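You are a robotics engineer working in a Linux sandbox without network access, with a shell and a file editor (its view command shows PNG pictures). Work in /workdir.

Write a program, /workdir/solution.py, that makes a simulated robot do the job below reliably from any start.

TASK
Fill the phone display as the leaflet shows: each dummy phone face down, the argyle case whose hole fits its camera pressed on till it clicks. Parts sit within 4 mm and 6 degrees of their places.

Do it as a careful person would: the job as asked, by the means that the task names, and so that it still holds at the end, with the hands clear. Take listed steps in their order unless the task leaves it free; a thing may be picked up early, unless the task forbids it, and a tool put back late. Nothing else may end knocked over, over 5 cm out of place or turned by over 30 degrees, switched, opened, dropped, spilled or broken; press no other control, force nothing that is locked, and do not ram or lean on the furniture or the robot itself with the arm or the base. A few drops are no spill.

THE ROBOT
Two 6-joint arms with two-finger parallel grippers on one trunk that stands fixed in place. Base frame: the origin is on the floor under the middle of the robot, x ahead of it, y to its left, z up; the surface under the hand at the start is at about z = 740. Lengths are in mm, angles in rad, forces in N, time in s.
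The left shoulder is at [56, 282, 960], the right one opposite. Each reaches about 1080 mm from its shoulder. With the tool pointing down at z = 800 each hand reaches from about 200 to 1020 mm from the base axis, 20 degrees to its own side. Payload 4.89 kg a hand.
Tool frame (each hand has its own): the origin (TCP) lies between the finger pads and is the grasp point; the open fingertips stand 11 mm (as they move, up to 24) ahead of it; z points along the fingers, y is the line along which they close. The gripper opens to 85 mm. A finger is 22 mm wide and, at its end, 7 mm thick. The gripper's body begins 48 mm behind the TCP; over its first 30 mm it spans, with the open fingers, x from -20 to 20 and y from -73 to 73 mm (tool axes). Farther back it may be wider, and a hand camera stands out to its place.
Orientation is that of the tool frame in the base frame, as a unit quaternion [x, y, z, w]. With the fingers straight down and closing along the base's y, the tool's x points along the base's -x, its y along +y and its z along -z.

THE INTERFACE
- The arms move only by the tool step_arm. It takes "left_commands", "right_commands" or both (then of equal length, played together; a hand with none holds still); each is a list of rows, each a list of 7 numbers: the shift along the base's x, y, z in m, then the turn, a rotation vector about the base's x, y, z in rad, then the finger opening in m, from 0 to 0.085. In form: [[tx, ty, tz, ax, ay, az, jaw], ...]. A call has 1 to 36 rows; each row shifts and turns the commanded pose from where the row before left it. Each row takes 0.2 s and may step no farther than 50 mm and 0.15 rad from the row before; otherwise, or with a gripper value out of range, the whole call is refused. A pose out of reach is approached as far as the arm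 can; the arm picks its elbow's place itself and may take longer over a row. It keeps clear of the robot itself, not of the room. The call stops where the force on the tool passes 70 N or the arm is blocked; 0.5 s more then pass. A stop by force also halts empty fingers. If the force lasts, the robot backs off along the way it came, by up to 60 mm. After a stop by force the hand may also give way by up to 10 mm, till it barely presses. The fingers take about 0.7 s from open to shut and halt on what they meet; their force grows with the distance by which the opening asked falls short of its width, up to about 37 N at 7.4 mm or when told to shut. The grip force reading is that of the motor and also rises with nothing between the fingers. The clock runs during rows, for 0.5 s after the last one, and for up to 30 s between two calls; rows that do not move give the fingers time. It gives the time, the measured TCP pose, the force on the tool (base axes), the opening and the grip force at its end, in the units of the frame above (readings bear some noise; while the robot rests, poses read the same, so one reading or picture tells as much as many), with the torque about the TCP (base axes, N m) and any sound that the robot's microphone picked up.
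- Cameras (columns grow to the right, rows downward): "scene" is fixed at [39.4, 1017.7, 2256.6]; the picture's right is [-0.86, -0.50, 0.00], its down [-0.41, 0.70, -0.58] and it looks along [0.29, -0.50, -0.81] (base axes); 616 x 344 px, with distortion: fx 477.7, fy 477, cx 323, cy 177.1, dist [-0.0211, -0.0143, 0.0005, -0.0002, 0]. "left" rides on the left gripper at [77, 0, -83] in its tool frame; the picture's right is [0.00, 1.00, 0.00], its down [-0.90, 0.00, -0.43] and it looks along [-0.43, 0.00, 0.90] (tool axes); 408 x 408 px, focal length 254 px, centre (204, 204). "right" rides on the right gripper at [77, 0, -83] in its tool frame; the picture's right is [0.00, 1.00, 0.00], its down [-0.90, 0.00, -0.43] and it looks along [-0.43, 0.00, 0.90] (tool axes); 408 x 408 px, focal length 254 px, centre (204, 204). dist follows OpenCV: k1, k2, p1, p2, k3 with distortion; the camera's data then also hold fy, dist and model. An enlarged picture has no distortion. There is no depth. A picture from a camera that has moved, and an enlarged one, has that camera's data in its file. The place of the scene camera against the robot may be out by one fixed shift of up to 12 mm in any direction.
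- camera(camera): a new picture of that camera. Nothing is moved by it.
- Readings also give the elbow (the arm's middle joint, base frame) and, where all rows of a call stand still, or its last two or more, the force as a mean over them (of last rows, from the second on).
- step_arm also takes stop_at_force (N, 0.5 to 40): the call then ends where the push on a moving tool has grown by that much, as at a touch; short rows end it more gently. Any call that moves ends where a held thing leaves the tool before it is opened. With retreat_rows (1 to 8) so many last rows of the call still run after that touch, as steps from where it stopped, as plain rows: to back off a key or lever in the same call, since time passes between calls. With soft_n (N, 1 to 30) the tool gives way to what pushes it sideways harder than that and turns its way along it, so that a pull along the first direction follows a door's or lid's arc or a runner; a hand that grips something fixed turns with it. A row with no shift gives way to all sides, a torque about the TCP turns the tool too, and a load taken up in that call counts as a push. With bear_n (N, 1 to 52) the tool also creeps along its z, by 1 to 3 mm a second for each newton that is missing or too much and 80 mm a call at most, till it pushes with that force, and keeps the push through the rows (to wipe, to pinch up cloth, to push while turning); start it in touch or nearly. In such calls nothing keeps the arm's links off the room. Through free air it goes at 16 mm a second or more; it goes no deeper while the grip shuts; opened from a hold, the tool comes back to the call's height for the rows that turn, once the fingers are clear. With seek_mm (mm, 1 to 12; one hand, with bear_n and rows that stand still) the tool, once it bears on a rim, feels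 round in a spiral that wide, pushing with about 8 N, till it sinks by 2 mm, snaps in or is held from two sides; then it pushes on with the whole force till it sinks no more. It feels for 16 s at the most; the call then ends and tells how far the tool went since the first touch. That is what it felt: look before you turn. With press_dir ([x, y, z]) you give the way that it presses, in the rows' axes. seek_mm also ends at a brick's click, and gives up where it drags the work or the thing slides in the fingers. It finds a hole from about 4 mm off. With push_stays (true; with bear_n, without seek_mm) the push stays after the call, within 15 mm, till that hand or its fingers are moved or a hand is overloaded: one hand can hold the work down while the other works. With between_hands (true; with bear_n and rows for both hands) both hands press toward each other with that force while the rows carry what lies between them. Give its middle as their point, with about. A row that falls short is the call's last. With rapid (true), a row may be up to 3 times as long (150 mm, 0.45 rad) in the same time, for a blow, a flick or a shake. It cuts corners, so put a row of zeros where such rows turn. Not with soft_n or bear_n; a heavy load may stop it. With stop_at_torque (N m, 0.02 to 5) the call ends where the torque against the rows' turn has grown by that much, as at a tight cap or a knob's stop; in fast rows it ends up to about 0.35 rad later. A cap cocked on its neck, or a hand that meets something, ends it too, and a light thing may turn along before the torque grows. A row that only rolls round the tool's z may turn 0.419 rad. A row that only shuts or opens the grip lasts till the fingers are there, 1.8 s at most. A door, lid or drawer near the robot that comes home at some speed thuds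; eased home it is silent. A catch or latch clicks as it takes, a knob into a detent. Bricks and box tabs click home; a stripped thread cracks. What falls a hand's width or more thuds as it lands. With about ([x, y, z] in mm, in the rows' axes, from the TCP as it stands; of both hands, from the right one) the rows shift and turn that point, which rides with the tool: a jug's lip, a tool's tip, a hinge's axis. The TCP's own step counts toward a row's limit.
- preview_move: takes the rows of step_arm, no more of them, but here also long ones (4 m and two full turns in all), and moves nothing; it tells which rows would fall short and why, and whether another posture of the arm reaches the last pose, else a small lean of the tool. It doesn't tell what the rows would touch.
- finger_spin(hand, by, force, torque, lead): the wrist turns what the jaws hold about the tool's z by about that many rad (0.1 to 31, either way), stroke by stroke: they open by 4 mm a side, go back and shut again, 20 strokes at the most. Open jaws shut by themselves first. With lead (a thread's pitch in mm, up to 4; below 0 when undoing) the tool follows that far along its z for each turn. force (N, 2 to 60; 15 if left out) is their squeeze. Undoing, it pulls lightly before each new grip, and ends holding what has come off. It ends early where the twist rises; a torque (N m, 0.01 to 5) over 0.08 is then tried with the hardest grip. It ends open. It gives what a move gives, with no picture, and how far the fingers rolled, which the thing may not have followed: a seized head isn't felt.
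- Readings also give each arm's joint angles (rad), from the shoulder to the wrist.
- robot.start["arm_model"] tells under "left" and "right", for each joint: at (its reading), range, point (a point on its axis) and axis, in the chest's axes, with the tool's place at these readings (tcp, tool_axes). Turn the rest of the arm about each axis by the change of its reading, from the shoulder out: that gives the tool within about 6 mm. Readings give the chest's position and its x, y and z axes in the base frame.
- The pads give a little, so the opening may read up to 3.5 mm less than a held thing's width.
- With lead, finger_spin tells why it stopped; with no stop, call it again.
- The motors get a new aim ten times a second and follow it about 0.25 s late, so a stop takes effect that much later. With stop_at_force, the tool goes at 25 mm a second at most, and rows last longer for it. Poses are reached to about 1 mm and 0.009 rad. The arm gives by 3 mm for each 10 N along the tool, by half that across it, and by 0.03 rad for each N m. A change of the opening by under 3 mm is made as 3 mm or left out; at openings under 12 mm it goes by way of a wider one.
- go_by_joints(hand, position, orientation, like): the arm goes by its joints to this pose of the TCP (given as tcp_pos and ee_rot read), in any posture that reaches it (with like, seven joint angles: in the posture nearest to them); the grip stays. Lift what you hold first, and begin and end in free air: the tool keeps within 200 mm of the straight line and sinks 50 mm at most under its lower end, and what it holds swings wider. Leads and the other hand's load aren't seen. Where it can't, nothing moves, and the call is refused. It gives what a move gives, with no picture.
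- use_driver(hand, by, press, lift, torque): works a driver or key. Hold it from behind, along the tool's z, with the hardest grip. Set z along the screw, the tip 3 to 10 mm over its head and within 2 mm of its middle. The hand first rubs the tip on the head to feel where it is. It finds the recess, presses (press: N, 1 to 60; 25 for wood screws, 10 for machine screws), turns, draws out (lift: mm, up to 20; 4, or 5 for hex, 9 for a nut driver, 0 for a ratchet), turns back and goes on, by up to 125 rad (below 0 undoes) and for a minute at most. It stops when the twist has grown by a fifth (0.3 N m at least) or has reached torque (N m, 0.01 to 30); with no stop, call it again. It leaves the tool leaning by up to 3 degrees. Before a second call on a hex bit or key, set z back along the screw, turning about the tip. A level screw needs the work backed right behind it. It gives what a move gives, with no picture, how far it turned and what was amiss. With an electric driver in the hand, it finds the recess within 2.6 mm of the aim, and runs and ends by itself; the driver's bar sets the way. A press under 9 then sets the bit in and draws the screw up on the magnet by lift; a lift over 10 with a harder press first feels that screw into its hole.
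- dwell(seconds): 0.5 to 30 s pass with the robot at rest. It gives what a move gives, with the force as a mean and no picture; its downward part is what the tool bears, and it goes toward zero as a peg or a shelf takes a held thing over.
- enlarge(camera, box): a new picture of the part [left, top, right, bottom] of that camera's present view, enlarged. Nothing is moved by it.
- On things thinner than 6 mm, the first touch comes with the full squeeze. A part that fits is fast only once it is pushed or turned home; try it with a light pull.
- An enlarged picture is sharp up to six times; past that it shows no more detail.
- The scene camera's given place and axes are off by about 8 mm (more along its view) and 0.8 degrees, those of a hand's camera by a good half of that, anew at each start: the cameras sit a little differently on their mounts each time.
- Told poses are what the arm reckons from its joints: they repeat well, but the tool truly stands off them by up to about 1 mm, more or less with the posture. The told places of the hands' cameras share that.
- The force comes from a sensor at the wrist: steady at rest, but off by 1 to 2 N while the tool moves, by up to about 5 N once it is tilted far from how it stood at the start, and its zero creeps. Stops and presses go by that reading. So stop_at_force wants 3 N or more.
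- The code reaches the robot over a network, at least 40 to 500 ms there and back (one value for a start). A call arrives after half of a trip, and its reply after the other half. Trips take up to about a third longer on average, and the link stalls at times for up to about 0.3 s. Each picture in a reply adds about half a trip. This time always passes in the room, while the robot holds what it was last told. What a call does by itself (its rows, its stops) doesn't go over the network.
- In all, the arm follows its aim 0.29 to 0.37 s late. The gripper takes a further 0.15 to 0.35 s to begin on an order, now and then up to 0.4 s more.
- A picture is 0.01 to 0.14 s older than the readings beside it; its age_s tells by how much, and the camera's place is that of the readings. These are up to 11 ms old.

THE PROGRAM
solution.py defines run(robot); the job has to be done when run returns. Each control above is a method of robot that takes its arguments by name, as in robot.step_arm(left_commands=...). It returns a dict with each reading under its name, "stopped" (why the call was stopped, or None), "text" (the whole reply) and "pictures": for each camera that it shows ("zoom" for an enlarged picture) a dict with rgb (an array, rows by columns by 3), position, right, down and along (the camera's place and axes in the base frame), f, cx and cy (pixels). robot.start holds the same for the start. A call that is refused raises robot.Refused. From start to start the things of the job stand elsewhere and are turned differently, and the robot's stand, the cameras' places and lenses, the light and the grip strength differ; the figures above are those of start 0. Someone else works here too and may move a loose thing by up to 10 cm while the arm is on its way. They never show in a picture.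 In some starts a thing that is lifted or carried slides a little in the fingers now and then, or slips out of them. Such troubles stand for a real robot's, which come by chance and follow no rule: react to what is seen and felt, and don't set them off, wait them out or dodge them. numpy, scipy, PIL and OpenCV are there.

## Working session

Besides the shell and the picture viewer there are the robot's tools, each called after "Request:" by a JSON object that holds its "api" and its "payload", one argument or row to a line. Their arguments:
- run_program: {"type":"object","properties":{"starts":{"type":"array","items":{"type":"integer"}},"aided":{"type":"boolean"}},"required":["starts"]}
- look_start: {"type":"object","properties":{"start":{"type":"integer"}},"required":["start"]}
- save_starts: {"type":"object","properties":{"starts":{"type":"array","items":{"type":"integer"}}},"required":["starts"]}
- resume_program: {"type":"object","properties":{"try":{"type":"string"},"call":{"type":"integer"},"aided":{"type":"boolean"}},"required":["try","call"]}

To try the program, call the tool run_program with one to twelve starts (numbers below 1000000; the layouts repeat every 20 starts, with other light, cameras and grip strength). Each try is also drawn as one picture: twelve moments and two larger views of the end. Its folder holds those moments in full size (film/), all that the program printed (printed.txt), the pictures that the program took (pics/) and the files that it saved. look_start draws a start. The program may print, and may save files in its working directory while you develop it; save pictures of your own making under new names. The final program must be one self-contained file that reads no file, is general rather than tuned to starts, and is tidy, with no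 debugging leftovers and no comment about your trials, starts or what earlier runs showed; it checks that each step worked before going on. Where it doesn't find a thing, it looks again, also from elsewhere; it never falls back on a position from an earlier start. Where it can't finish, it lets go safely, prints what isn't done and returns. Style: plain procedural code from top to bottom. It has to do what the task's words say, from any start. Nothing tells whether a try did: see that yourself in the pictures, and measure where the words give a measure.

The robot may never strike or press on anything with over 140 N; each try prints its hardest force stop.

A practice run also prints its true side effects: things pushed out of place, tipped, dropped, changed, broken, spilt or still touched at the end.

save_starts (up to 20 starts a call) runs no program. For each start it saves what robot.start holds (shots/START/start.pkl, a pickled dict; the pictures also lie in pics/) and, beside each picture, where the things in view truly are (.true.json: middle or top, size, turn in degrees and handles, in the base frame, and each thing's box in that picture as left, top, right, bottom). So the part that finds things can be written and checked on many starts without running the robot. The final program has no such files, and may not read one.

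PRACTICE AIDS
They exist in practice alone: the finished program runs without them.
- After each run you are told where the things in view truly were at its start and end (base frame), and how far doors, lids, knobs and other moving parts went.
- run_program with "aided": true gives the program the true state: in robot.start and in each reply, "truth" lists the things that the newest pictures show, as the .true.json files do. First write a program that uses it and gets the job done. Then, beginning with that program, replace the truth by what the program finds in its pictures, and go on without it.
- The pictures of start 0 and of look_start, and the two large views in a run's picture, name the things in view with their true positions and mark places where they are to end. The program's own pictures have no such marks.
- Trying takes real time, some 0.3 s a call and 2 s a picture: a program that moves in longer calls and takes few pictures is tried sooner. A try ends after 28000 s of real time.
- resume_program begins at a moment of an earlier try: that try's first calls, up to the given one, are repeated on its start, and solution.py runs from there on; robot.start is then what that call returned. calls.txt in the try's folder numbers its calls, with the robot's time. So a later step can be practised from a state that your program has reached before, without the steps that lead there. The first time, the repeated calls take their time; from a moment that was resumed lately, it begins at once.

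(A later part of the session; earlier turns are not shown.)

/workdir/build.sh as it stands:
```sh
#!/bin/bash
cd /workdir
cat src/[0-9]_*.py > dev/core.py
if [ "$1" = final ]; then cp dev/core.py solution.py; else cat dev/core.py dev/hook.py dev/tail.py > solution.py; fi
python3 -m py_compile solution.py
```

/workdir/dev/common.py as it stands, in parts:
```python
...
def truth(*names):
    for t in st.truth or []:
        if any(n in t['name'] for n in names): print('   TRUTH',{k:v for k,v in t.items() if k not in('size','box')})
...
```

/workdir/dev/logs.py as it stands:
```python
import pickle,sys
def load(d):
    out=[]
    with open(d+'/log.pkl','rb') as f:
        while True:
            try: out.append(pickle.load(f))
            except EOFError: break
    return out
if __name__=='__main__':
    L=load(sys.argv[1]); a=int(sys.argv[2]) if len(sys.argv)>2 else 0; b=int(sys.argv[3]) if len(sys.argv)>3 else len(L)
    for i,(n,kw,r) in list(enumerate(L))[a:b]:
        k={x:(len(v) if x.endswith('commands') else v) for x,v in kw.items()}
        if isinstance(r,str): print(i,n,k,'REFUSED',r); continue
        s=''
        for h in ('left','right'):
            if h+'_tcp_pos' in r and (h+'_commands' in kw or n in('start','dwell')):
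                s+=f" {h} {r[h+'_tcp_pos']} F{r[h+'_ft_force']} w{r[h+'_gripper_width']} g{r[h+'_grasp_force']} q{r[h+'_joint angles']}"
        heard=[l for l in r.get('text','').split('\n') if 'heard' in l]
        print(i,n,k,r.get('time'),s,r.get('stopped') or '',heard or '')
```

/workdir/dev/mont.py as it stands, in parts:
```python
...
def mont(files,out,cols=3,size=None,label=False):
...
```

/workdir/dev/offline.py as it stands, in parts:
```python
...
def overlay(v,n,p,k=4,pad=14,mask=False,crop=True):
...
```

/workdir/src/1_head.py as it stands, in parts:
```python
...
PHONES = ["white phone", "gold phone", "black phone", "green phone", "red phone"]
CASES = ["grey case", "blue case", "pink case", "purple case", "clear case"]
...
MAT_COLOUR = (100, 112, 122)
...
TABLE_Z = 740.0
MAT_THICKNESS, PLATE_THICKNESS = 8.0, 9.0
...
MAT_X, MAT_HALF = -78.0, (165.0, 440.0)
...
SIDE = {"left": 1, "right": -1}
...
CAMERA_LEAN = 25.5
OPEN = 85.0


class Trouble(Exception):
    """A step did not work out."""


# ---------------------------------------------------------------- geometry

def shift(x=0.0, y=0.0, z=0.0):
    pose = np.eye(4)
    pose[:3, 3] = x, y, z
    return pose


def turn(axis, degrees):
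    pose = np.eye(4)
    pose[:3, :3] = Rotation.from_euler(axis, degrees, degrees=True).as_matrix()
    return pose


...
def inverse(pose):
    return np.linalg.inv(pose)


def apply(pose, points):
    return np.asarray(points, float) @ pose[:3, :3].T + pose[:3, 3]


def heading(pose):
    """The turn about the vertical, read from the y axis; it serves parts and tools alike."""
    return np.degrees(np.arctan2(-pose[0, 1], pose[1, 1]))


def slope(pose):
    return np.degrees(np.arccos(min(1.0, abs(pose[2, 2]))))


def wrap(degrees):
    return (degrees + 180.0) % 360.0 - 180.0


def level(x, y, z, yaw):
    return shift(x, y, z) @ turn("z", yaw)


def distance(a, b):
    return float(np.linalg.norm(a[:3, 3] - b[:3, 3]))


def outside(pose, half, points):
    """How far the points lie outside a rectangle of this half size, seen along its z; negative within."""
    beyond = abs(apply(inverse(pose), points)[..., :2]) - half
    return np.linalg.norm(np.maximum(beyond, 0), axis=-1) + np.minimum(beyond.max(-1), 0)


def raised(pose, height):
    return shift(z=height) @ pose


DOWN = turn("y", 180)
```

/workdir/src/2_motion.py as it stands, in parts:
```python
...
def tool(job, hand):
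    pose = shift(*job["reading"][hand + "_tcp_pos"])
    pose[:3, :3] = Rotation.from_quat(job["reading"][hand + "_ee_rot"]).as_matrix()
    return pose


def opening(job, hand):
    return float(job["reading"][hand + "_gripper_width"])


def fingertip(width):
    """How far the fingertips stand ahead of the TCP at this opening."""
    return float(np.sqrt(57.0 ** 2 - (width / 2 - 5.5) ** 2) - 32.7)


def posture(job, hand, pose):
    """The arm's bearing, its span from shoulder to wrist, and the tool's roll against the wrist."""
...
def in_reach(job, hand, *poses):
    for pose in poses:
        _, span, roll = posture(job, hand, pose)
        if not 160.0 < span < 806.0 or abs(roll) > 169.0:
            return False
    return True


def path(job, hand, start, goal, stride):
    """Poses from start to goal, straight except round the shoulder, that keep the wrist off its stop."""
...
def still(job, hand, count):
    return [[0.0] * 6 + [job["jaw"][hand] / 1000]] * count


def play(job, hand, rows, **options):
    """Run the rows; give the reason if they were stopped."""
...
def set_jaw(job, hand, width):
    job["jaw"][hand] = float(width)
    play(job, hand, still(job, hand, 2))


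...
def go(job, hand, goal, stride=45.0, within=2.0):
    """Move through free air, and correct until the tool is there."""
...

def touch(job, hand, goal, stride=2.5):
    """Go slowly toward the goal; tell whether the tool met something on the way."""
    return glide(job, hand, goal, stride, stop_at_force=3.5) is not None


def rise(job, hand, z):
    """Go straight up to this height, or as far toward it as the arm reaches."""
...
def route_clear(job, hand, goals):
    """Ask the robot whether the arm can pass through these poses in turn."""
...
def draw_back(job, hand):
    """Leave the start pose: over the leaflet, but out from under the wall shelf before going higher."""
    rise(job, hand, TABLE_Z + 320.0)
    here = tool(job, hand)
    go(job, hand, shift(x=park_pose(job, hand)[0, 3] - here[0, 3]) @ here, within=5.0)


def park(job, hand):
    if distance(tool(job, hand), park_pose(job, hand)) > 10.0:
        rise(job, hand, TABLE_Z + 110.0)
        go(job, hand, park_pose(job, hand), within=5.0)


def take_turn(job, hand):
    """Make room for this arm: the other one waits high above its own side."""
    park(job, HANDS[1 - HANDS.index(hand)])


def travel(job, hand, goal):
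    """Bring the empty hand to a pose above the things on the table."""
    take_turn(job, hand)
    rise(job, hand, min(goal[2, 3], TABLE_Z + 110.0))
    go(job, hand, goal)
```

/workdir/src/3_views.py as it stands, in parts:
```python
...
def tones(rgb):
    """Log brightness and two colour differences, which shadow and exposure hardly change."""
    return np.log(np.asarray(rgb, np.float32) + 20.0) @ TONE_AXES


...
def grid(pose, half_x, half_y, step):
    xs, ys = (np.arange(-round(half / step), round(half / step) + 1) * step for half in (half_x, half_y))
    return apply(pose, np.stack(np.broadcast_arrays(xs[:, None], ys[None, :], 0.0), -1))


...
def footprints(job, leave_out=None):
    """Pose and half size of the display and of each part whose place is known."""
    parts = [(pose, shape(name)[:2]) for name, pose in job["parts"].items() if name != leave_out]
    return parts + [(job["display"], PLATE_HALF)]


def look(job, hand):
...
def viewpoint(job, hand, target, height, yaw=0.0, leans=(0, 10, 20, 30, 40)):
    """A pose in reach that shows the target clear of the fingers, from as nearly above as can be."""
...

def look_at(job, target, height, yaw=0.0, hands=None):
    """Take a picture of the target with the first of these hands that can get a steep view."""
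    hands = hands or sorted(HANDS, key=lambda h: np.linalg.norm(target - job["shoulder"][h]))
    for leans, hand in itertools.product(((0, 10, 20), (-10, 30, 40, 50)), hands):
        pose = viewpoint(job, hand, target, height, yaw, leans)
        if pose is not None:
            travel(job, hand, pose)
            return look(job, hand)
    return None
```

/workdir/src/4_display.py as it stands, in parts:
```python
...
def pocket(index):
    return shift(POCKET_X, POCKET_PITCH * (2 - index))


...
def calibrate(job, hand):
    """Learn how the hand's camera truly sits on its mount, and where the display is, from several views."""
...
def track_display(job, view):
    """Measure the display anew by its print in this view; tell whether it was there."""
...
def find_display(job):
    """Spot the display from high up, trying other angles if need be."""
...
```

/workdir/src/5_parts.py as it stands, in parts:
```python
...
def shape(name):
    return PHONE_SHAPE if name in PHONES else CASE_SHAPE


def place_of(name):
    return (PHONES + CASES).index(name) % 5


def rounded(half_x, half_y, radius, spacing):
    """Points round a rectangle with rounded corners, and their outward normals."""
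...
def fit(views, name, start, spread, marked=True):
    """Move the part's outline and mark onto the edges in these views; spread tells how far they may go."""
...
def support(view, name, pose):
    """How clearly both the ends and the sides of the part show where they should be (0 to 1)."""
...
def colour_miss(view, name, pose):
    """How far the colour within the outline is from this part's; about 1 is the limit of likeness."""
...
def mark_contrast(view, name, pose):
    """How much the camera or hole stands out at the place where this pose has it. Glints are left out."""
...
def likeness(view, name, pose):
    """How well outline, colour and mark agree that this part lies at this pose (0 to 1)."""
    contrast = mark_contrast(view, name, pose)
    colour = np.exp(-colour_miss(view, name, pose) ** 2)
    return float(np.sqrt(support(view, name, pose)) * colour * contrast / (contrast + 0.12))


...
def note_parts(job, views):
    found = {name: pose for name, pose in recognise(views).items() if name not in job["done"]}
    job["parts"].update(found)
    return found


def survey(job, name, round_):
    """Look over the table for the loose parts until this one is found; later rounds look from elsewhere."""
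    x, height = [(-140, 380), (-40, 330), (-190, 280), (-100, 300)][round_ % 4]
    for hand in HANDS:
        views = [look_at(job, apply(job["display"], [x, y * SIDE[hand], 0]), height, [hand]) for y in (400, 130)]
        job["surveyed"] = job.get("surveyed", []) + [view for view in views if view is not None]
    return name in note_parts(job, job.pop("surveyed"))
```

```bash
cd /workdir; python3 - <<'E'
s=open('src/5_parts.py').read()
a=s.index('def survey(')
s=s[:a]+'''def survey(job, x, height):
    """Look over the whole table, along a line this far from the display."""
    views = [look_at(job, apply(job["display"], [x, y * SIDE[hand], 0]), height, [hand])
             for hand in HANDS for y in (400, 130)]
    return note_parts(job, [view for view in views if view is not None])


def search(job, name):
    """Find a part that is not where it was thought to be: first round that place, then everywhere."""
    last = job["parts"].pop(name, None)
    if last is not None:
        view = look_at(job, last[:3, 3], 300.0)
        if view is not None and name in note_parts(job, [view]):
            return
    for x, height in ((-140, 380), (-50, 330), (-190, 280)):
        if name in survey(job, x, height):
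            return
    raise Trouble(f"the {name} was not found")


def rested(job, pose):
    """The pose laid exactly flat if it lies about flat on the table, the mat or the display."""
    for z in job["mat"][2, 3] + np.array([0.0, -MAT_THICKNESS, PLATE_THICKNESS]):
        if slope(pose) < 2.5 and abs(pose[2, 3] - z) < 3.0:
            top = apply(pose, [0, 0, 9.0])
            return level(top[0], top[1], z, heading(pose))
    return pose
'''
open('src/5_parts.py','w').write(s)
s=open('src/3_views.py').read()
s=s.replace('def look_at(job, target, height, yaw=0.0, hands=None):','def look_at(job, target, height, hands=None):').replace('viewpoint(job, hand, target, height, yaw, leans)\n        if pose is not None:\n            travel','viewpoint(job, hand, target, height, 0.0, leans)\n        if pose is not None:\n            travel')
s=s.replace('''    """Pose and half size of the display and of each part whose place is known."""
    parts = [(pose, shape(name)[:2]) for name, pose in job["parts"].items() if name != leave_out]
''','''    """The top and half size of the display and of each part whose place is known."""
    parts = [(pose @ shift(z=13.0), shape(name)[:2]) for name, pose in job["parts"].items() if name != leave_out]
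''')
open('src/3_views.py','w').write(s)
s=open('src/1_head.py').read()
s=s.replace('''OPEN = 85.0
''','''OPEN = 85.0
LOOK_HEIGHT = 110.0
CARRY_Z = TABLE_Z + 58.0

# How far a fit may shift and turn a part along its own axes.
LYING = (5, 5, 4, 4, 4, 5)
IN_HAND = (6, 1, 2, 1, 4, 1)
IN_POCKET = (3, 3, 1, 1, 1, 3)
LIKE_ENOUGH = 0.15
''')
s=s.replace('''def raised(''','''def close(a, b, millimetres, degrees):
    return distance(a, b) < millimetres and abs(wrap(heading(a) - heading(b))) < degrees


def raised(''')
open('src/1_head.py','w').write(s)
s=open('src/2_motion.py').read()
s=s.replace('''    park(job, HANDS[1 - HANDS.index(hand)])
''','''    park(job, HANDS[1 - HANDS.index(hand)])
    job["active"] = hand
''')
s=s.replace('''def touch(job, hand, goal, stride=2.5):''','''def touch(job, hand, goal, stride=2.5, force=3.5):''').replace('stop_at_force=3.5','stop_at_force=force')
open('src/2_motion.py','w').write(s)
E
cat > src/6_plans.py <<'E'

# ---------------------------------------------------------------- choosing arm and grip

def grip_pose(width, along, pitch, flip=0, clearance=2.5):
    """The tool in a part's frame, with the fingertips at this opening just above the underside."""
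    height = clearance + 11.0 * abs(np.sin(np.radians(pitch)))
    return shift(along, 0, height) @ turn("z", flip) @ turn("y", pitch) @ DOWN @ shift(z=-fingertip(width))


def strain(job, hand, pose):
    """How awkward it is for this arm to work at this pose and to look at it from above."""
    if not in_reach(job, hand, pose, raised(pose, 50.0), raised(pose, LOOK_HEIGHT)):
        return np.inf
    bearing, span, roll = posture(job, hand, pose)
    crossing = -SIDE[hand] * bearing
    return 0.3 * max(0, crossing - 30) + 0.2 * max(0, 190 - span, span - 780) + 0.3 * max(0, abs(roll) - 150)


def finger_room(job, name, pose, along):
    """The free width for a finger on the part's left and on its right."""
    gaps = np.arange(2.0, 27.0)
    rooms = []
    for side in (1, -1):
        points = apply(pose, [[(along + x, side * (shape(name)[1] + gap), 4.0) for x in (-14, -5, 5, 14)]
                              for gap in gaps])
        blocked = np.zeros(len(gaps), bool)
        for top, half in footprints(job, name):
            blocked |= ((outside(top, half, points) < 0) & (apply(inverse(top), points)[..., 2] < 0)).any(1)
        rooms.append(gaps[blocked].min(initial=gaps[-1]))
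    return np.array(rooms)


def ways(job, name, pose, target, flips=(0,)):
    """Each way to take the part from this pose to the target, best first."""
    found = []
    for along in (0, 16, -16):
        rooms = finger_room(job, name, pose, along)
        for hand, flip, pitch in itertools.product(HANDS, flips, (0, 10, -10, 20, -20)):
            grip = grip_pose(2 * shape(name)[1], along, pitch, flip)
            cost = strain(job, hand, pose @ grip)
            if cost < np.inf:
                cost += strain(job, hand, target @ grip) + 3 * np.maximum(0, 20 - rooms).sum()
                cost += pitch ** 2 / 10 + abs(along) / 4 + 2 * (hand != job["active"])
            if cost < np.inf:
                found.append({"cost": cost, "hand": hand, "grip": grip, "rooms": rooms, "target": target})
    return sorted(found, key=lambda way: way["cost"])


def free_spots(job, name):
    """Poses on the mat with room all round, spread out, the roomiest first."""
    rim = rounded(*shape(name)[:2], 0.0, 20.0)[0]
    middles = grid(job["mat"], MAT_HALF[0], MAT_HALF[1], 15.0).reshape(-1, 3)
    spots = []
    for yaw in heading(job["mat"]) + np.array([0, 60, -60]):
        points = middles[:, None] + apply(turn("z", yaw), rim)
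        room = np.min([outside(top, half, points).min(1) for top, half in footprints(job, name)], 0)
        room[outside(job["mat"], MAT_HALF, points).max(1) > -8.0] = 0.0
        room = np.minimum(room, 50.0) - 0.01 * np.linalg.norm(middles - job["mat"][:3, 3], axis=1)
        while room.max() > 18.0:
            middle = middles[room.argmax()]
            spots.append(level(*middle, yaw))
            room[np.linalg.norm(middles - middle, axis=1) < 70.0] = 0.0
    return spots


def choose_way(job, name, target, aside=False):
    """The best way to the target; or to a spot on the mat, if the target is better reached from there."""
    pose = job["parts"][name]
    options = [] if aside else ways(job, name, pose, target)
    if not options or options[0]["cost"] > 30.0:
        for spot in free_spots(job, name):
            onward = ways(job, name, spot, target)
            if onward and not close(spot, pose, 30.0, 20.0):
                options += [{**way, "cost": way["cost"] + onward[0]["cost"] + 30.0}
                            for way in ways(job, name, pose, spot, (0, 180))[:3]]
    for way in sorted(options, key=lambda option: option["cost"])[:12]:
        hand, pick, drop = way["hand"], pose @ way["grip"], way["target"] @ way["grip"]
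        take_turn(job, hand)
        if route_clear(job, hand, [raised(pick, LOOK_HEIGHT), pick, raised(pick, 50.0), raised(drop, 45.0), drop]):
            return way
    raise Trouble(f"neither arm can move the {name}")
E
cat > src/7_handling.py <<'E'

# ---------------------------------------------------------------- handling

def inspect(job, name, way):
    """Look at the part from two heights over its grip, and note its exact pose."""
    hand, believed = way["hand"], job["parts"][name]
    travel(job, hand, raised(believed @ way["grip"], LOOK_HEIGHT))
    views = [look(job, hand)]
    if name not in note_parts(job, views):
        search(job, name)
        raise Trouble("it was not where it had been")
    if not close(believed, job["parts"][name], 15.0, 15.0):
        raise Trouble("it has moved")
    go(job, hand, raised(level_with(job["parts"][name], believed) @ way["grip"], 45.0))
    views.append(look(job, hand))
    pose = fit(views, name, job["parts"][name], LYING)
    report("inspect", name, pose, [likeness(view, name, pose) for view in views], views)
    if likeness(views[1], name, pose) < LIKE_ENOUGH:
        raise Trouble("it did not show clearly from close by")
    job["parts"][name] = rested(job, pose)


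def level_with(pose, other):
    """The other pose, moved to this one's place."""
    return shift(*(pose[:3, 3] - other[:3, 3])) @ other


def grasp(job, name, way):
    """Lower the fingers beside the part, close them, and lift it."""
    hand, width = way["hand"], 2 * shape(name)[1]
    margins = np.clip((way["rooms"] - 8.0) / 2, 2.0, 8.0)
    goal = job["parts"][name] @ shift(y=(margins[0] - margins[1]) / 2) @ way["grip"]
    job["jaw"][hand] = width + margins.sum()
    go(job, hand, goal @ shift(z=-35.0))
    go(job, hand, goal @ shift(z=-16.0), within=1.0)
    if touch(job, hand, goal, 4.0, 5.0) and distance(tool(job, hand), goal) > 4.0:
        raise Trouble("a finger met something on the way down")
    set_jaw(job, hand, 0.0)
    if abs(opening(job, hand) - width) > 3.5:
        raise Trouble("the fingers did not close on its sides")
    job["held"] = {"name": name, "hand": hand, "grip": way["grip"], "from": job["parts"].pop(name)}
    go(job, hand, raised(tool(job, hand), max(20.0, CARRY_Z - job["held"]["from"][2, 3])), 15.0)


def still_held(job):
    held = job["held"]
    return held is not None and abs(opening(job, held["hand"]) - 2 * shape(held["name"])[1]) < 4.0


def measure_grip(job, view):
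    """See how the part now sits in the fingers."""
    name = job["held"]["name"]
    if not still_held(job):
        raise Trouble("it slipped out of the fingers")
    expected = view["tool"] @ inverse(job["held"]["grip"])
    pose = fit([view], name, expected, IN_HAND)
    score = 1.25 * support(view, name, pose)
    for x, pitch in itertools.product((0, -6, 6, -12, 12), (0, -8, 8, -16, 16)):
        if score < 0.6:
            other = fit([view], name, expected @ shift(x) @ turn("y", pitch), IN_HAND)
            if support(view, name, other) > score:
                pose, score = other, support(view, name, other)
    report("grip", name, pose, [score, support(view, name, pose), colour_miss(view, name, pose), mark_contrast(view, name, pose)], [view], inverse(expected) @ pose)
    if score < 0.2:
        raise Trouble("it could not be made out in the fingers")
    job["held"]["grip"] = inverse(pose) @ view["tool"]


def hover(job, target, height, within=2.0):
    go(job, job["held"]["hand"], raised(target, height) @ job["held"]["grip"], 35.0, within)


def lay_down(job, target):
    """Lower the held part until it touches, and let go."""
    name, hand, grip = (job["held"][key] for key in ("name", "hand", "grip"))
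    touched = touch(job, hand, raised(target, -6.0) @ grip)
    job["parts"][name] = tool(job, hand) @ inverse(grip)
    report("laid", name, job["parts"][name], [touched], [], inverse(target) @ job["parts"][name])
    set_jaw(job, hand, 2 * shape(name)[1] + 12.0)
    job["held"] = None
    rise(job, hand, tool(job, hand)[2, 3] + 30.0)
    job["jaw"][hand] = OPEN


def put_on(job, spot):
    """Carry the held part to a free spot and lay it there."""
    hover(job, spot, max(15.0, CARRY_Z - spot[2, 3]))
    hover(job, spot, 18.0)
    lay_down(job, spot)


def put_in_pocket(job, seat):
    """Carry the held part to its seat on the display, measuring both anew from close by, and lay it there."""
    name, hand = job["held"]["name"], job["held"]["hand"]
    low = 11.0 if name in PHONES else 20.0
    for height in (CARRY_Z - job["display"][2, 3], low):
        hover(job, job["display"] @ seat, height)
        view = look(job, hand)
        measure_grip(job, view)
        if not track_display(job, view):
            job["display lost"] = True
            raise Trouble("the display is not where it was")
        report("display", "display", job["display"], [], [view])
    hover(job, job["display"] @ seat, low, 0.4)
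    lay_down(job, job["display"] @ seat)


def let_go(job):
    """After trouble: put back what is still held, and get the open hand clear."""
    held = job["held"]
    if still_held(job):
        try:
            put_on(job, held["from"])
        except Trouble as trouble:
            print(f"{held['name']}: {trouble}")
    if still_held(job):
        here = tool(job, held["hand"]) @ inverse(held["grip"])
        lay_down(job, raised(here, TABLE_Z - here[2, 3]))
    if job["held"] is not None:
        here = tool(job, held["hand"]) @ inverse(held["grip"])
        job["parts"][held["name"]], job["held"] = level(*here[:2, 3], job["mat"][2, 3], heading(here)), None
    hand = job["active"]
    if job["jaw"][hand] == 0.0:
        set_jaw(job, hand, min(OPEN, opening(job, hand) + 12.0))
    rise(job, hand, TABLE_Z + 110.0)
    set_jaw(job, hand, OPEN)


def bring(job, name, seat, aside=False):
    """Take the part to its seat on the display, by way of a spot on the mat if need be."""
    for _ in range(3):
        if name not in job["parts"]:
            search(job, name)
        target = job["display"] @ seat
        way = choose_way(job, name, target, aside)
        inspect(job, name, way)
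        hand, way = way["hand"], choose_way(job, name, target, aside)
        if way["hand"] != hand:
            continue
        report("way", name, way["target"], [way["cost"], hand, way["rooms"], way["target"] is target], [], way["grip"])
        grasp(job, name, way)
        measure_grip(job, look(job, hand))
        if way["target"] is target:
            put_in_pocket(job, seat)
            return
        put_on(job, way["target"])
        if aside:
            return
    raise Trouble("no arm got it to the display")


def check_pocket(job, name):
    """Look at the part's pocket; give the part's pose on the display if it lies about there, else None."""
    seat = pocket(place_of(name))
    view = look_at(job, apply(job["display"] @ seat, [-20.0, 0, 0]), 170.0, [job["active"], *HANDS])
    if not track_display(job, view):
        job["display lost"] = True
        raise Trouble("the display is not where it was")
    pose = fit([view], name, job["display"] @ seat, IN_POCKET)
    report("pocket", name, pose, [likeness(view, name, pose), support(view, name, pose), colour_miss(view, name, pose), mark_contrast(view, name, pose)], [view], inverse(job["display"] @ seat) @ pose)
    if support(view, name, pose) < 0.15:
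        return None
    job["parts"][name] = pose
    return inverse(job["display"]) @ pose


def press(job, name):
    """Press the case down with the fingertips until it clicks."""
    top = job["display"] @ pocket(place_of(name)) @ shift(z=14.0)
    options = []
    for hand, along, pitch in itertools.product(HANDS, (0, 11, -11), (0, 10, -10, 20, -20)):
        pose = top @ grip_pose(20.0, along, pitch, clearance=0.0)
        cost = strain(job, hand, pose) + abs(pitch) + abs(along + 11 * np.sign(pitch)) / 2
        options.append((cost + 5 * (hand != job["active"]), hand, pose))
    _, hand, pose = min(options, key=lambda option: option[0])
    travel(job, hand, raised(pose, 50.0))
    set_jaw(job, hand, 20.0)
    go(job, hand, raised(pose, 14.0))
    touch(job, hand, raised(pose, -6.0))
    report("touch", name, tool(job, hand), [], [], inverse(pose) @ tool(job, hand))
    for force in (34, 48):
        if not job["clicked"]:
            play(job, hand, still(job, hand, 14), bear_n=force, soft_n=3, press_dir=[0, 0, -1])
    report("pressed", name, tool(job, hand), [job["clicked"]], [], inverse(pose) @ tool(job, hand))
    rise(job, hand, pose[2, 3] + 40.0)
    job["jaw"][hand] = OPEN
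    if not job["clicked"]:
        raise Trouble("it did not click")
E
cat > src/9_main.py <<'E'

# ---------------------------------------------------------------- the job

def report(*args):
    pass


def new_job(robot):
    start = robot.start
    return {"robot": robot, "reading": start, "jaw": dict.fromkeys(HANDS, OPEN), "active": HANDS[0],
            "shoulder": {hand: np.add(start["arm_model"][hand]["point"][0], start["chest position"]) for hand in HANDS},
            "mount": {hand: np.zeros(6) for hand in HANDS}, "mat tone": dict.fromkeys(HANDS, tones(MAT_COLOUR)),
            "display": None, "display lost": False, "mat": None, "parts": {}, "held": None, "done": [],
            "clicked": False}


def get_bearings(job):
    """Find the display, calibrate both hand cameras on it, and look for the parts."""
    find_display(job)
    for hand in HANDS:
        calibrate(job, hand)
        print('CAL', hand, job['mount'][hand].round(2), job['display'][:3,3].round(2), heading(job['display']))
    job["mat"] = job["display"] @ shift(MAT_X, 0, -PLATE_THICKNESS)
    survey(job, -140, 380)
    for name, pose in job["parts"].items():
        report("survey", name, pose, [], [])


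def seat_phone(job, name):
    seat = pocket(place_of(name))
    bring(job, name, seat)
    pose = check_pocket(job, name)
    if pose is None or not close(pose, seat, 2.2, 2.0):
        raise Trouble("it does not lie well in its pocket")


def fit_case(job, name):
    seat, phone = pocket(place_of(name)), PHONES[place_of(name)]
    if name in job["parts"] and close(job["parts"][name], job["display"] @ seat, 50.0, 181.0):
        bring(job, name, seat, aside=True)
    under = check_pocket(job, phone)
    if under is None or not close(under, seat, 3.5, 3.5):
        job["done"].remove(phone)
        persist(job, seat_phone, phone)
        under = inverse(job["display"]) @ job["parts"][phone]
    job["clicked"] = False
    bring(job, name, level(*(0.7 * under[:2, 3] + 0.3 * seat[:2, 3]), 0.0, 0.7 * heading(under)))
    pose = check_pocket(job, name)
    if pose is None or not close(pose, seat, 5.0, 3.5):
        raise Trouble("it does not lie well on its phone")
    press(job, name)


def persist(job, step, name):
    """Do a step, starting it afresh after each trouble."""
    for _ in range(8):
        try:
            step(job, name)
            job["done"].append(name)
            return
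        except Trouble as trouble:
            print(f"{name}: {trouble}; trying again")
            let_go(job)
    raise Trouble(f"gave up on the {name}")


def run(robot):
    job = new_job(robot)
    for hand in HANDS:
        draw_back(job, hand)
    get_bearings(job)
    for name in PHONES:
        persist(job, seat_phone, name)
    for name in CASES:
        persist(job, fit_case, name)
    for hand in HANDS:
        park(job, hand)
E
cat > dev/hook.py <<'E'


_NAME={'white dummy phone':'white phone','gold dummy phone':'gold phone','black dummy phone':'black phone','green dummy phone':'green phone','red dummy phone':'red phone',
'small grey argyle case':'grey case','small blue argyle case':'blue case','small pink argyle case':'pink case','small purple argyle case':'purple case','small clear argyle case':'clear case','phone display':'display'}
_REC=[]
def _hook(rec): _REC.append(rec)
def _six(p):
    return np.r_[p[:3,3],Rotation.from_matrix(p[:3,:3]).as_rotvec(degrees=True)]
def report(kind,name,pose,values,views,rel=None):
    import pickle
    rec=_REC[0]; t={_NAME.get(k):v for k,v in rec.truth.items()}.get(name)
    f=lambda a:'('+' '.join(f'{x:.1f}' for x in a)+')'
    s=f"#{rec.n} {kind:8s}{name:12s} {f(pose[:3,3])} h{heading(pose):.1f} s{slope(pose):.1f}"
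    if t and kind in('inspect','grip','survey','pocket','display'):
        c=apply(pose,[0,0,-2.25 if name=='display' else 7 if name in PHONES else 6.5])
        s+=f" err{f(c-t['centre'])} dh{wrap(heading(pose)-t['yaw']-90):.1f} T{t.get('tilt')}"
    if rel is not None: s+=' rel'+f(_six(rel))
    s+=' '+' '.join(f'{v:.2f}' if isinstance(v,(float,np.floating)) else str(v) for v in values)
    print(s,flush=True)
    with open('fits.pkl','ab') as g:
        pickle.dump(dict(kind=kind,name=name,pose=pose,n=rec.n,truth=t,rel=rel,values=values,views=[{k:(v[k].astype(np.uint8) if k=='rgb' else v[k]) for k in('camera','tool','f','centre','rgb','free')}|{'mat':tones(v['smooth'][0,0])-v['tones'][0,0]} for v in views]),g)
E
./build.sh
```

```text
(no output)
```

Request:
{"api": "run_program", "payload": {
  "starts": [9],
  "aided": true
}}

```text
start 9: the program crashed; ended at 234 s after 124 calls; force stops 0; side effects: none; picture: runs/012_start9/film.png
truly, at the start (base frame, mm): white dummy phone middle [403.0, 247.0, 755.0], turned -87.0 degrees; gold dummy phone middle [313.0, 539.0, 752.0], turned 179.0 degrees; black dummy phone middle [403.0, 161.0, 755.0], turned -92.0 degrees; green dummy phone middle [403.0, 419.0, 755.0], turned -93.0 degrees; red dummy phone middle [403.0, 333.0, 755.0], turned -89.0 degrees; small grey argyle case middle [403.0, -103.0, 754.0], turned -87.0 degrees; small blue argyle case middle [382.0, -310.0, 754.0], turned 165.0 degrees; small pink argyle case middle [403.0, 69.0, 754.0], turned -92.0 degrees; small purple argyle case middle [403.0, -189.0, 754.0], turned -91.0 degrees; small clear argyle case middle [403.0, -17.0, 754.0], turned -88.0 degrees; leaflet middle [790.0, 115.0, 873.0], turned -90.0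 degrees; phone display middle [573.0, 115.0, 755.0], turned -90.0 degrees; phone work mat middle [495.0, 115.0, 744.0], turned -90.0 degrees; purple t-shirt middle [818.0, -468.0, 784.0], its own corners (two of the hem, then the upper outer ends) [[912.0, -460.0, 743.0], [808.0, -487.0, 742.0], [899.0, -339.0, 752.0], [887.0, -527.0, 741.0]], the middle of its top edge [708.0, -436.0, 744.0], 12% lying open
truly, at the end (base frame, mm): white dummy phone middle [577.0, 285.0, 764.0], turned -90.0 degrees; gold dummy phone middle [303.0, 537.0, 747.0], turned -180.0 degrees; black dummy phone middle [403.0, 161.0, 755.0], turned -92.0 degrees; green dummy phone middle [403.0, 419.0, 755.0], turned -93.0 degrees; red dummy phone middle [403.0, 333.0, 755.0], turned -89.0 degrees; small grey argyle case middle [403.0, -103.0, 754.0], turned -87.0 degrees; small blue argyle case middle [382.0, -310.0, 754.0], turned 165.0 degrees; small pink argyle case middle [403.0, 69.0, 754.0], turned -92.0 degrees; small purple argyle case middle [403.0, -189.0, 754.0], turned -91.0 degrees; small clear argyle case middle [403.0, -17.0, 754.0], turned -88.0 degrees
-0.6 0.8) dh0.6 T0 
#46 inspect white phone  (404.7 246.6 746.8) h3.0 s1.1 err(1.8 -0.4 -1.2) dh0.0 T0 0.72 0.65
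#47 way     white phone  (578.4 284.6 757.8) h0.1 s0.0 rel(-0.0 0.0 22.6 0.0 180.0 0.0) 0.00 left [26. 26.] True
#53 grip    white phone  (403.0 245.9 802.0) h3.0 s9.1 err(-1.1 -1.2 3.9) dh-0.0 T0 rel(-1.8 -0.6 3.4 0.1 -9.1 0.1) 0.56 0.56 1.82 0.04
#55 grip    white phone  (579.7 284.8 793.0) h0.3 s11.2 err(2.0 -0.2 -0.1) dh0.3 T9 rel(0.8 0.1 -4.7 -0.1 11.4 0.0) 0.51 0.51 0.74 0.73
#55 display display      (573.0 114.6 757.4) h0.1 s0.0 err(-0.0 -0.4 0.2) dh0.1 T0 
#57 grip    white phone  (579.9 284.7 768.0) h0.4 s0.6 err(2.9 -0.3 0.0) dh0.4 T2 rel(0.8 -0.1 -0.5 -0.0 -0.8 0.1) 0.77 0.61 1.32 0.82
#57 display display      (572.9 114.4 757.4) h0.1 s0.0 err(-0.1 -0.6 0.1) dh0.1 T0 
#61 laid    white phone  (579.9 284.1 758.0) h-0.3 s0.3 rel(0.2 -0.2 0.6 -0.3 0.2 -0.3) True
#66 pocket  white phone  (577.5 284.3 756.7) h-0.2 s0.3 err(0.4 -0.7 -0.3) dh-0.2 T0 rel(-2.0 0.1 -0.5 -0.1 -0.3 -0.3) 0.71 0.64 0.22 1.53
gold phone: it was not where it had been; trying again
gold phone: it has moved; trying again
gold phone: it has moved; trying again
gold phone: it was not where it had been; trying again
gold phone: it has moved; trying again
#98 inspect gold phone   (311.5 538.5 752.0) h-90.4 s3.8 err(-1.6 -1.0 7.0) dh0.6 T11 0.39 0.29
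#99 way     gold phone   (579.6 199.3 757.2) h0.1 s0.0 rel(-3.5 0.0 24.2 0.0 170.0 0.0) 13.88 left [26. 26.] True
gold phone: the fingers did not close on its sides; trying again
gold phone: it has moved; trying again
#115 inspect gold phone   (298.1 538.3 739.3) h-88.5 s0.4 err(0.1 -0.6 -0.7) dh0.5 T0 0.53 0.36
#116 way     gold phone   (579.6 199.3 757.2) h0.1 s0.0 rel(-3.5 0.0 24.2 0.0 170.0 0.0) 15.01 left [26. 26.] True
gold phone: the left arm was stopped: stopped in row 4 (left hand): the held thing left the tool; the commanded pose is now the measured one; trying again
Traceback (most recent call last):
  File "solution.py", line 1148, in run
    _run(r)
    ~~~~^^^
  File "solution.py", line 1098, in run
    persist(job, seat_phone, name)
    ~~~~~~~^^^^^^^^^^^^^^^^^^^^^^^
  File "solution.py", line 1089, in persist
    raise Trouble(f"gave up on the {name}")
<run_path>.Trouble: gave up on the gold phone
```

```bash
cd /workdir; cat runs/012_start9/printed.txt | head -40; cat >> dev/offline.py <<'E'
def fits(d):
    out=[]
    with open(d+'/fits.pkl','rb') as f:
        while True:
            try: r=pickle.load(f)
            except EOFError: break
            for v in r['views']:
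                v['rgb']=v['rgb'].astype(np.float32); v['smooth']=cv2.GaussianBlur(v['rgb'],(0,0),0.6); v['tones']=C.tones(v['smooth'])-v['mat']
            out.append(r)
    return out
def show(d,kinds,names=None,out='/tmp/m.png',cols=4,k=2,crop=True,sel=None):
    from mont import mont
    I=[]
    for r in fits(d):
        if r['kind'] in kinds and (not names or r['name'] in names) and (not sel or r['n'] in sel):
            for v in r['views']:
                im=overlay(v,r['name'],r['pose'],k,25,True,crop); cv2.putText(im,f"{r['n']} {r['kind']}",(2,12),0,.45,(255,255,255)); I.append(im)
    mont(I,out,cols)
E
python3 -c "
import sys; sys.path.insert(0,'dev')
from offline import *
show('runs/012_start9',['inspect','grip','pocket'],k=1.25,crop=False)"; python3 dev/logs.py runs/012_start9 46 66 | cut -c1-200
```

```text
CAL left [ 0.58 -1.99 -4.78  0.19  0.15 -0.33] [572.56 114.5  757.28] 0.07046037128236758
CAL right [ 5.78 -5.1   0.23 -0.34  0.15 -0.03] [571.7  114.56 757.84] 0.10023988698938659
#40 survey  blue case    (381.0 -310.4 746.2) h-105.2 s1.6 err(-1.0 -0.6 -1.3) dh-0.2 T0 
#40 survey  red phone    (403.0 332.5 748.4) h0.9 s0.8 err(0.0 -0.6 0.4) dh-0.1 T0 
#40 survey  pink case    (402.8 68.7 749.7) h-1.7 s1.3 err(-0.2 -0.2 2.2) dh0.3 T0 
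#40 survey  white phone  (402.0 246.3 745.4) h3.2 s0.1 err(-1.0 -0.7 -2.6) dh0.2 T0 
#40 survey  green phone  (403.1 418.8 749.4) h-3.0 s0.7 err(0.1 -0.1 1.4) dh-0.0 T0 
#40 survey  purple case  (402.1 -189.6 748.5) h-0.9 s0.4 err(-0.9 -0.6 1.0) dh0.1 T0 
#40 survey  black phone  (402.6 160.6 749.2) h-1.9 s0.9 err(-0.4 -0.3 1.2) dh0.1 T0 
#40 survey  grey case    (402.4 -103.2 749.7) h2.9 s0.6 err(-0.5 -0.2 2.2) dh-0.1 T0 
#40 survey  gold phone   (313.4 538.8 744.4) h-90.6 s6.3 err(-0.4 -0.1 -0.7) dh0.4 T11 
#40 survey  clear case   (401.4 -17.6 748.3) h2.6 s0.3 err(-1.6 -0.6 0.8) dh0.6 T0 
#46 inspect white phone  (404.7 246.6 746.8) h3.0 s1.1 err(1.8 -0.4 -1.2) dh0.0 T0 0.72 0.65
#47 way     white phone  (578.4 284.6 757.8) h0.1 s0.0 rel(-0.0 0.0 22.6 0.0 180.0 0.0) 0.00 left [26. 26.] True
#53 grip    white phone  (403.0 245.9 802.0) h3.0 s9.1 err(-1.1 -1.2 3.9) dh-0.0 T0 rel(-1.8 -0.6 3.4 0.1 -9.1 0.1) 0.56 0.56 1.82 0.04
#55 grip    white phone  (579.7 284.8 793.0) h0.3 s11.2 err(2.0 -0.2 -0.1) dh0.3 T9 rel(0.8 0.1 -4.7 -0.1 11.4 0.0) 0.51 0.51 0.74 0.73
#55 display display      (573.0 114.6 757.4) h0.1 s0.0 err(-0.0 -0.4 0.2) dh0.1 T0 
#57 grip    white phone  (579.9 284.7 768.0) h0.4 s0.6 err(2.9 -0.3 0.0) dh0.4 T2 rel(0.8 -0.1 -0.5 -0.0 -0.8 0.1) 0.77 0.61 1.32 0.82
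#57 display display      (572.9 114.4 757.4) h0.1 s0.0 err(-0.1 -0.6 0.1) dh0.1 T0 
#61 laid    white phone  (579.9 284.1 758.0) h-0.3 s0.3 rel(0.2 -0.2 0.6 -0.3 0.2 -0.3) True
#66 pocket  white phone  (577.5 284.3 756.7) h-0.2 s0.3 err(0.4 -0.7 -0.3) dh-0.2 T0 rel(-2.0 0.1 -0.5 -0.1 -0.3 -0.3) 0.71 0.64 0.22 1.53
gold phone: it was not where it had been; trying again
gold phone: it has moved; trying again
gold phone: it has moved; trying again
gold phone: it was not where it had been; trying again
gold phone: it has moved; trying again
#98 inspect gold phone   (311.5 538.5 752.0) h-90.4 s3.8 err(-1.6 -1.0 7.0) dh0.6 T11 0.39 0.29
#99 way     gold phone   (579.6 199.3 757.2) h0.1 s0.0 rel(-3.5 0.0 24.2 0.0 170.0 0.0) 13.88 left [26. 26.] True
gold phone: the fingers did not close on its sides; trying again
gold phone: it has moved; trying again
#115 inspect gold phone   (298.1 538.3 739.3) h-88.5 s0.4 err(0.1 -0.6 -0.7) dh0.5 T0 0.53 0.36
#116 way     gold phone   (579.6 199.3 757.2) h0.1 s0.0 rel(-3.5 0.0 24.2 0.0 170.0 0.0) 15.01 left [26. 26.] True
gold phone: the left arm was stopped: stopped in row 4 (left hand): the held thing left the tool; the commanded pose is now the measured one; trying again
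Traceback (most recent call last):
  File "solution.py", line 1148, in run
    _run(r)
46 camera {'camera': 'left'} None   
47 preview_move {'left_commands': 16} None   
48 step_arm {'left_commands': 2} 106.5  left [404.7, 246.5, 806.2] F[0.1, 0.1, 0.0] w70.4 g0.1 q[0.113, 0.131, 0.0, 2.454, 2.583, 1.573, 0.169]  
49 step_arm {'left_commands': 2} 107.7  left [404.7, 246.4, 786.8] F[0.0, 0.1, 0.2] w70.4 g0.0 q[0.112, 0.194, 0.0, 2.471, 2.665, 1.569, 0.161]  
50 step_arm {'left_commands': 7, 'stop_at_force': 5.0} 109.9  left [405.0, 246.6, 771.8] F[0.0, -1.0, 0.5] w70.4 g0.1 q[0.112, 0.246, 0.0, 2.478, 2.724, 1.571, 0.162]  
51 step_arm {'left_commands': 2} 112.4  left [405.0, 246.6, 772.0] F[0.4, -0.9, 0.0] w54.0 g44.4 q[0.112, 0.244, 0.0, 2.478, 2.724, 1.571, 0.162]  
52 step_arm {'left_commands': 7} 114.7  left [404.8, 246.6, 821.2] F[-0.8, -0.1, -1.6] w54.0 g44.2 q[0.112, 0.084, 0.0, 2.442, 2.525, 1.571, 0.162]  
53 camera {'camera': 'left'} None   
54 step_arm {'left_commands': 9} 117.6  left [583.6, 285.3, 816.4] F[-0.1, -0.2, -2.4] w54.0 g44.3 q[0.0, 0.442, 0.0, 1.901, 2.185, 1.567, 0.003]  
55 camera {'camera': 'left'} None   
56 step_arm {'left_commands': 3} 119.6  left [578.5, 285.2, 792.2] F[1.2, -0.3, -0.8] w54.0 g44.4 q[0.003, 0.431, 0.0, 2.077, 2.546, 1.573, 0.005]  
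57 camera {'camera': 'left'} None   
58 step_arm {'left_commands': 2} 121.5  left [578.8, 285.2, 792.9] F[0.8, -0.3, -1.0] w54.0 g44.4 q[0.002, 0.431, 0.0, 2.068, 2.524, 1.569, -0.005]  
59 step_arm {'left_commands': 2} 122.7  left [578.1, 284.4, 792.4] F[0.3, 0.1, -1.6] w54.0 g44.7 q[0.005, 0.433, 0.0, 2.07, 2.531, 1.574, 0.007]  
60 step_arm {'left_commands': 2} 123.9  left [578.7, 284.9, 792.5] F[0.0, 0.2, -1.2] w54.0 g44.6 q[0.003, 0.431, 0.0, 2.068, 2.531, 1.574, 0.005]  
61 step_arm {'left_commands': 10, 'stop_at_force': 3.5} 126.1  left [578.8, 284.8, 782.2] F[0.2, -1.1, -1.1] w54.0 g45.0 q[0.0, 0.454, 0.0, 2.072, 2.55, 1.567, -0.007] stopped in row 8 (left hand): th
62 step_arm {'left_commands': 2} 127.7  left [578.8, 284.8, 782.3] F[0.2, -1.0, -0.6] w66.0 g0.0 q[0.0, 0.454, 0.0, 2.072, 2.55, 1.567, -0.007]  
63 step_arm {'left_commands': 2} 128.9  left [578.7, 284.8, 812.4] F[0.6, -0.1, -0.4] w66.0 g0.0 q[0.003, 0.391, 0.0, 2.054, 2.468, 1.571, -0.005]  
64 step_arm {'left_commands': 2} 130.9  left [578.5, 284.7, 828.5] F[0.6, -0.7, -1.0] w85.2 g0.0 q[0.003, 0.36, 0.0, 2.044, 2.424, 1.571, -0.005]  
65 step_arm {'left_commands': 3} 132.3  left [615.6, 284.3, 828.8] F[-0.2, -1.1, -0.9] w85.2 g0.1 q[0.0, 0.511, 0.0, 1.728, 2.002, 1.566, -0.002]  
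```

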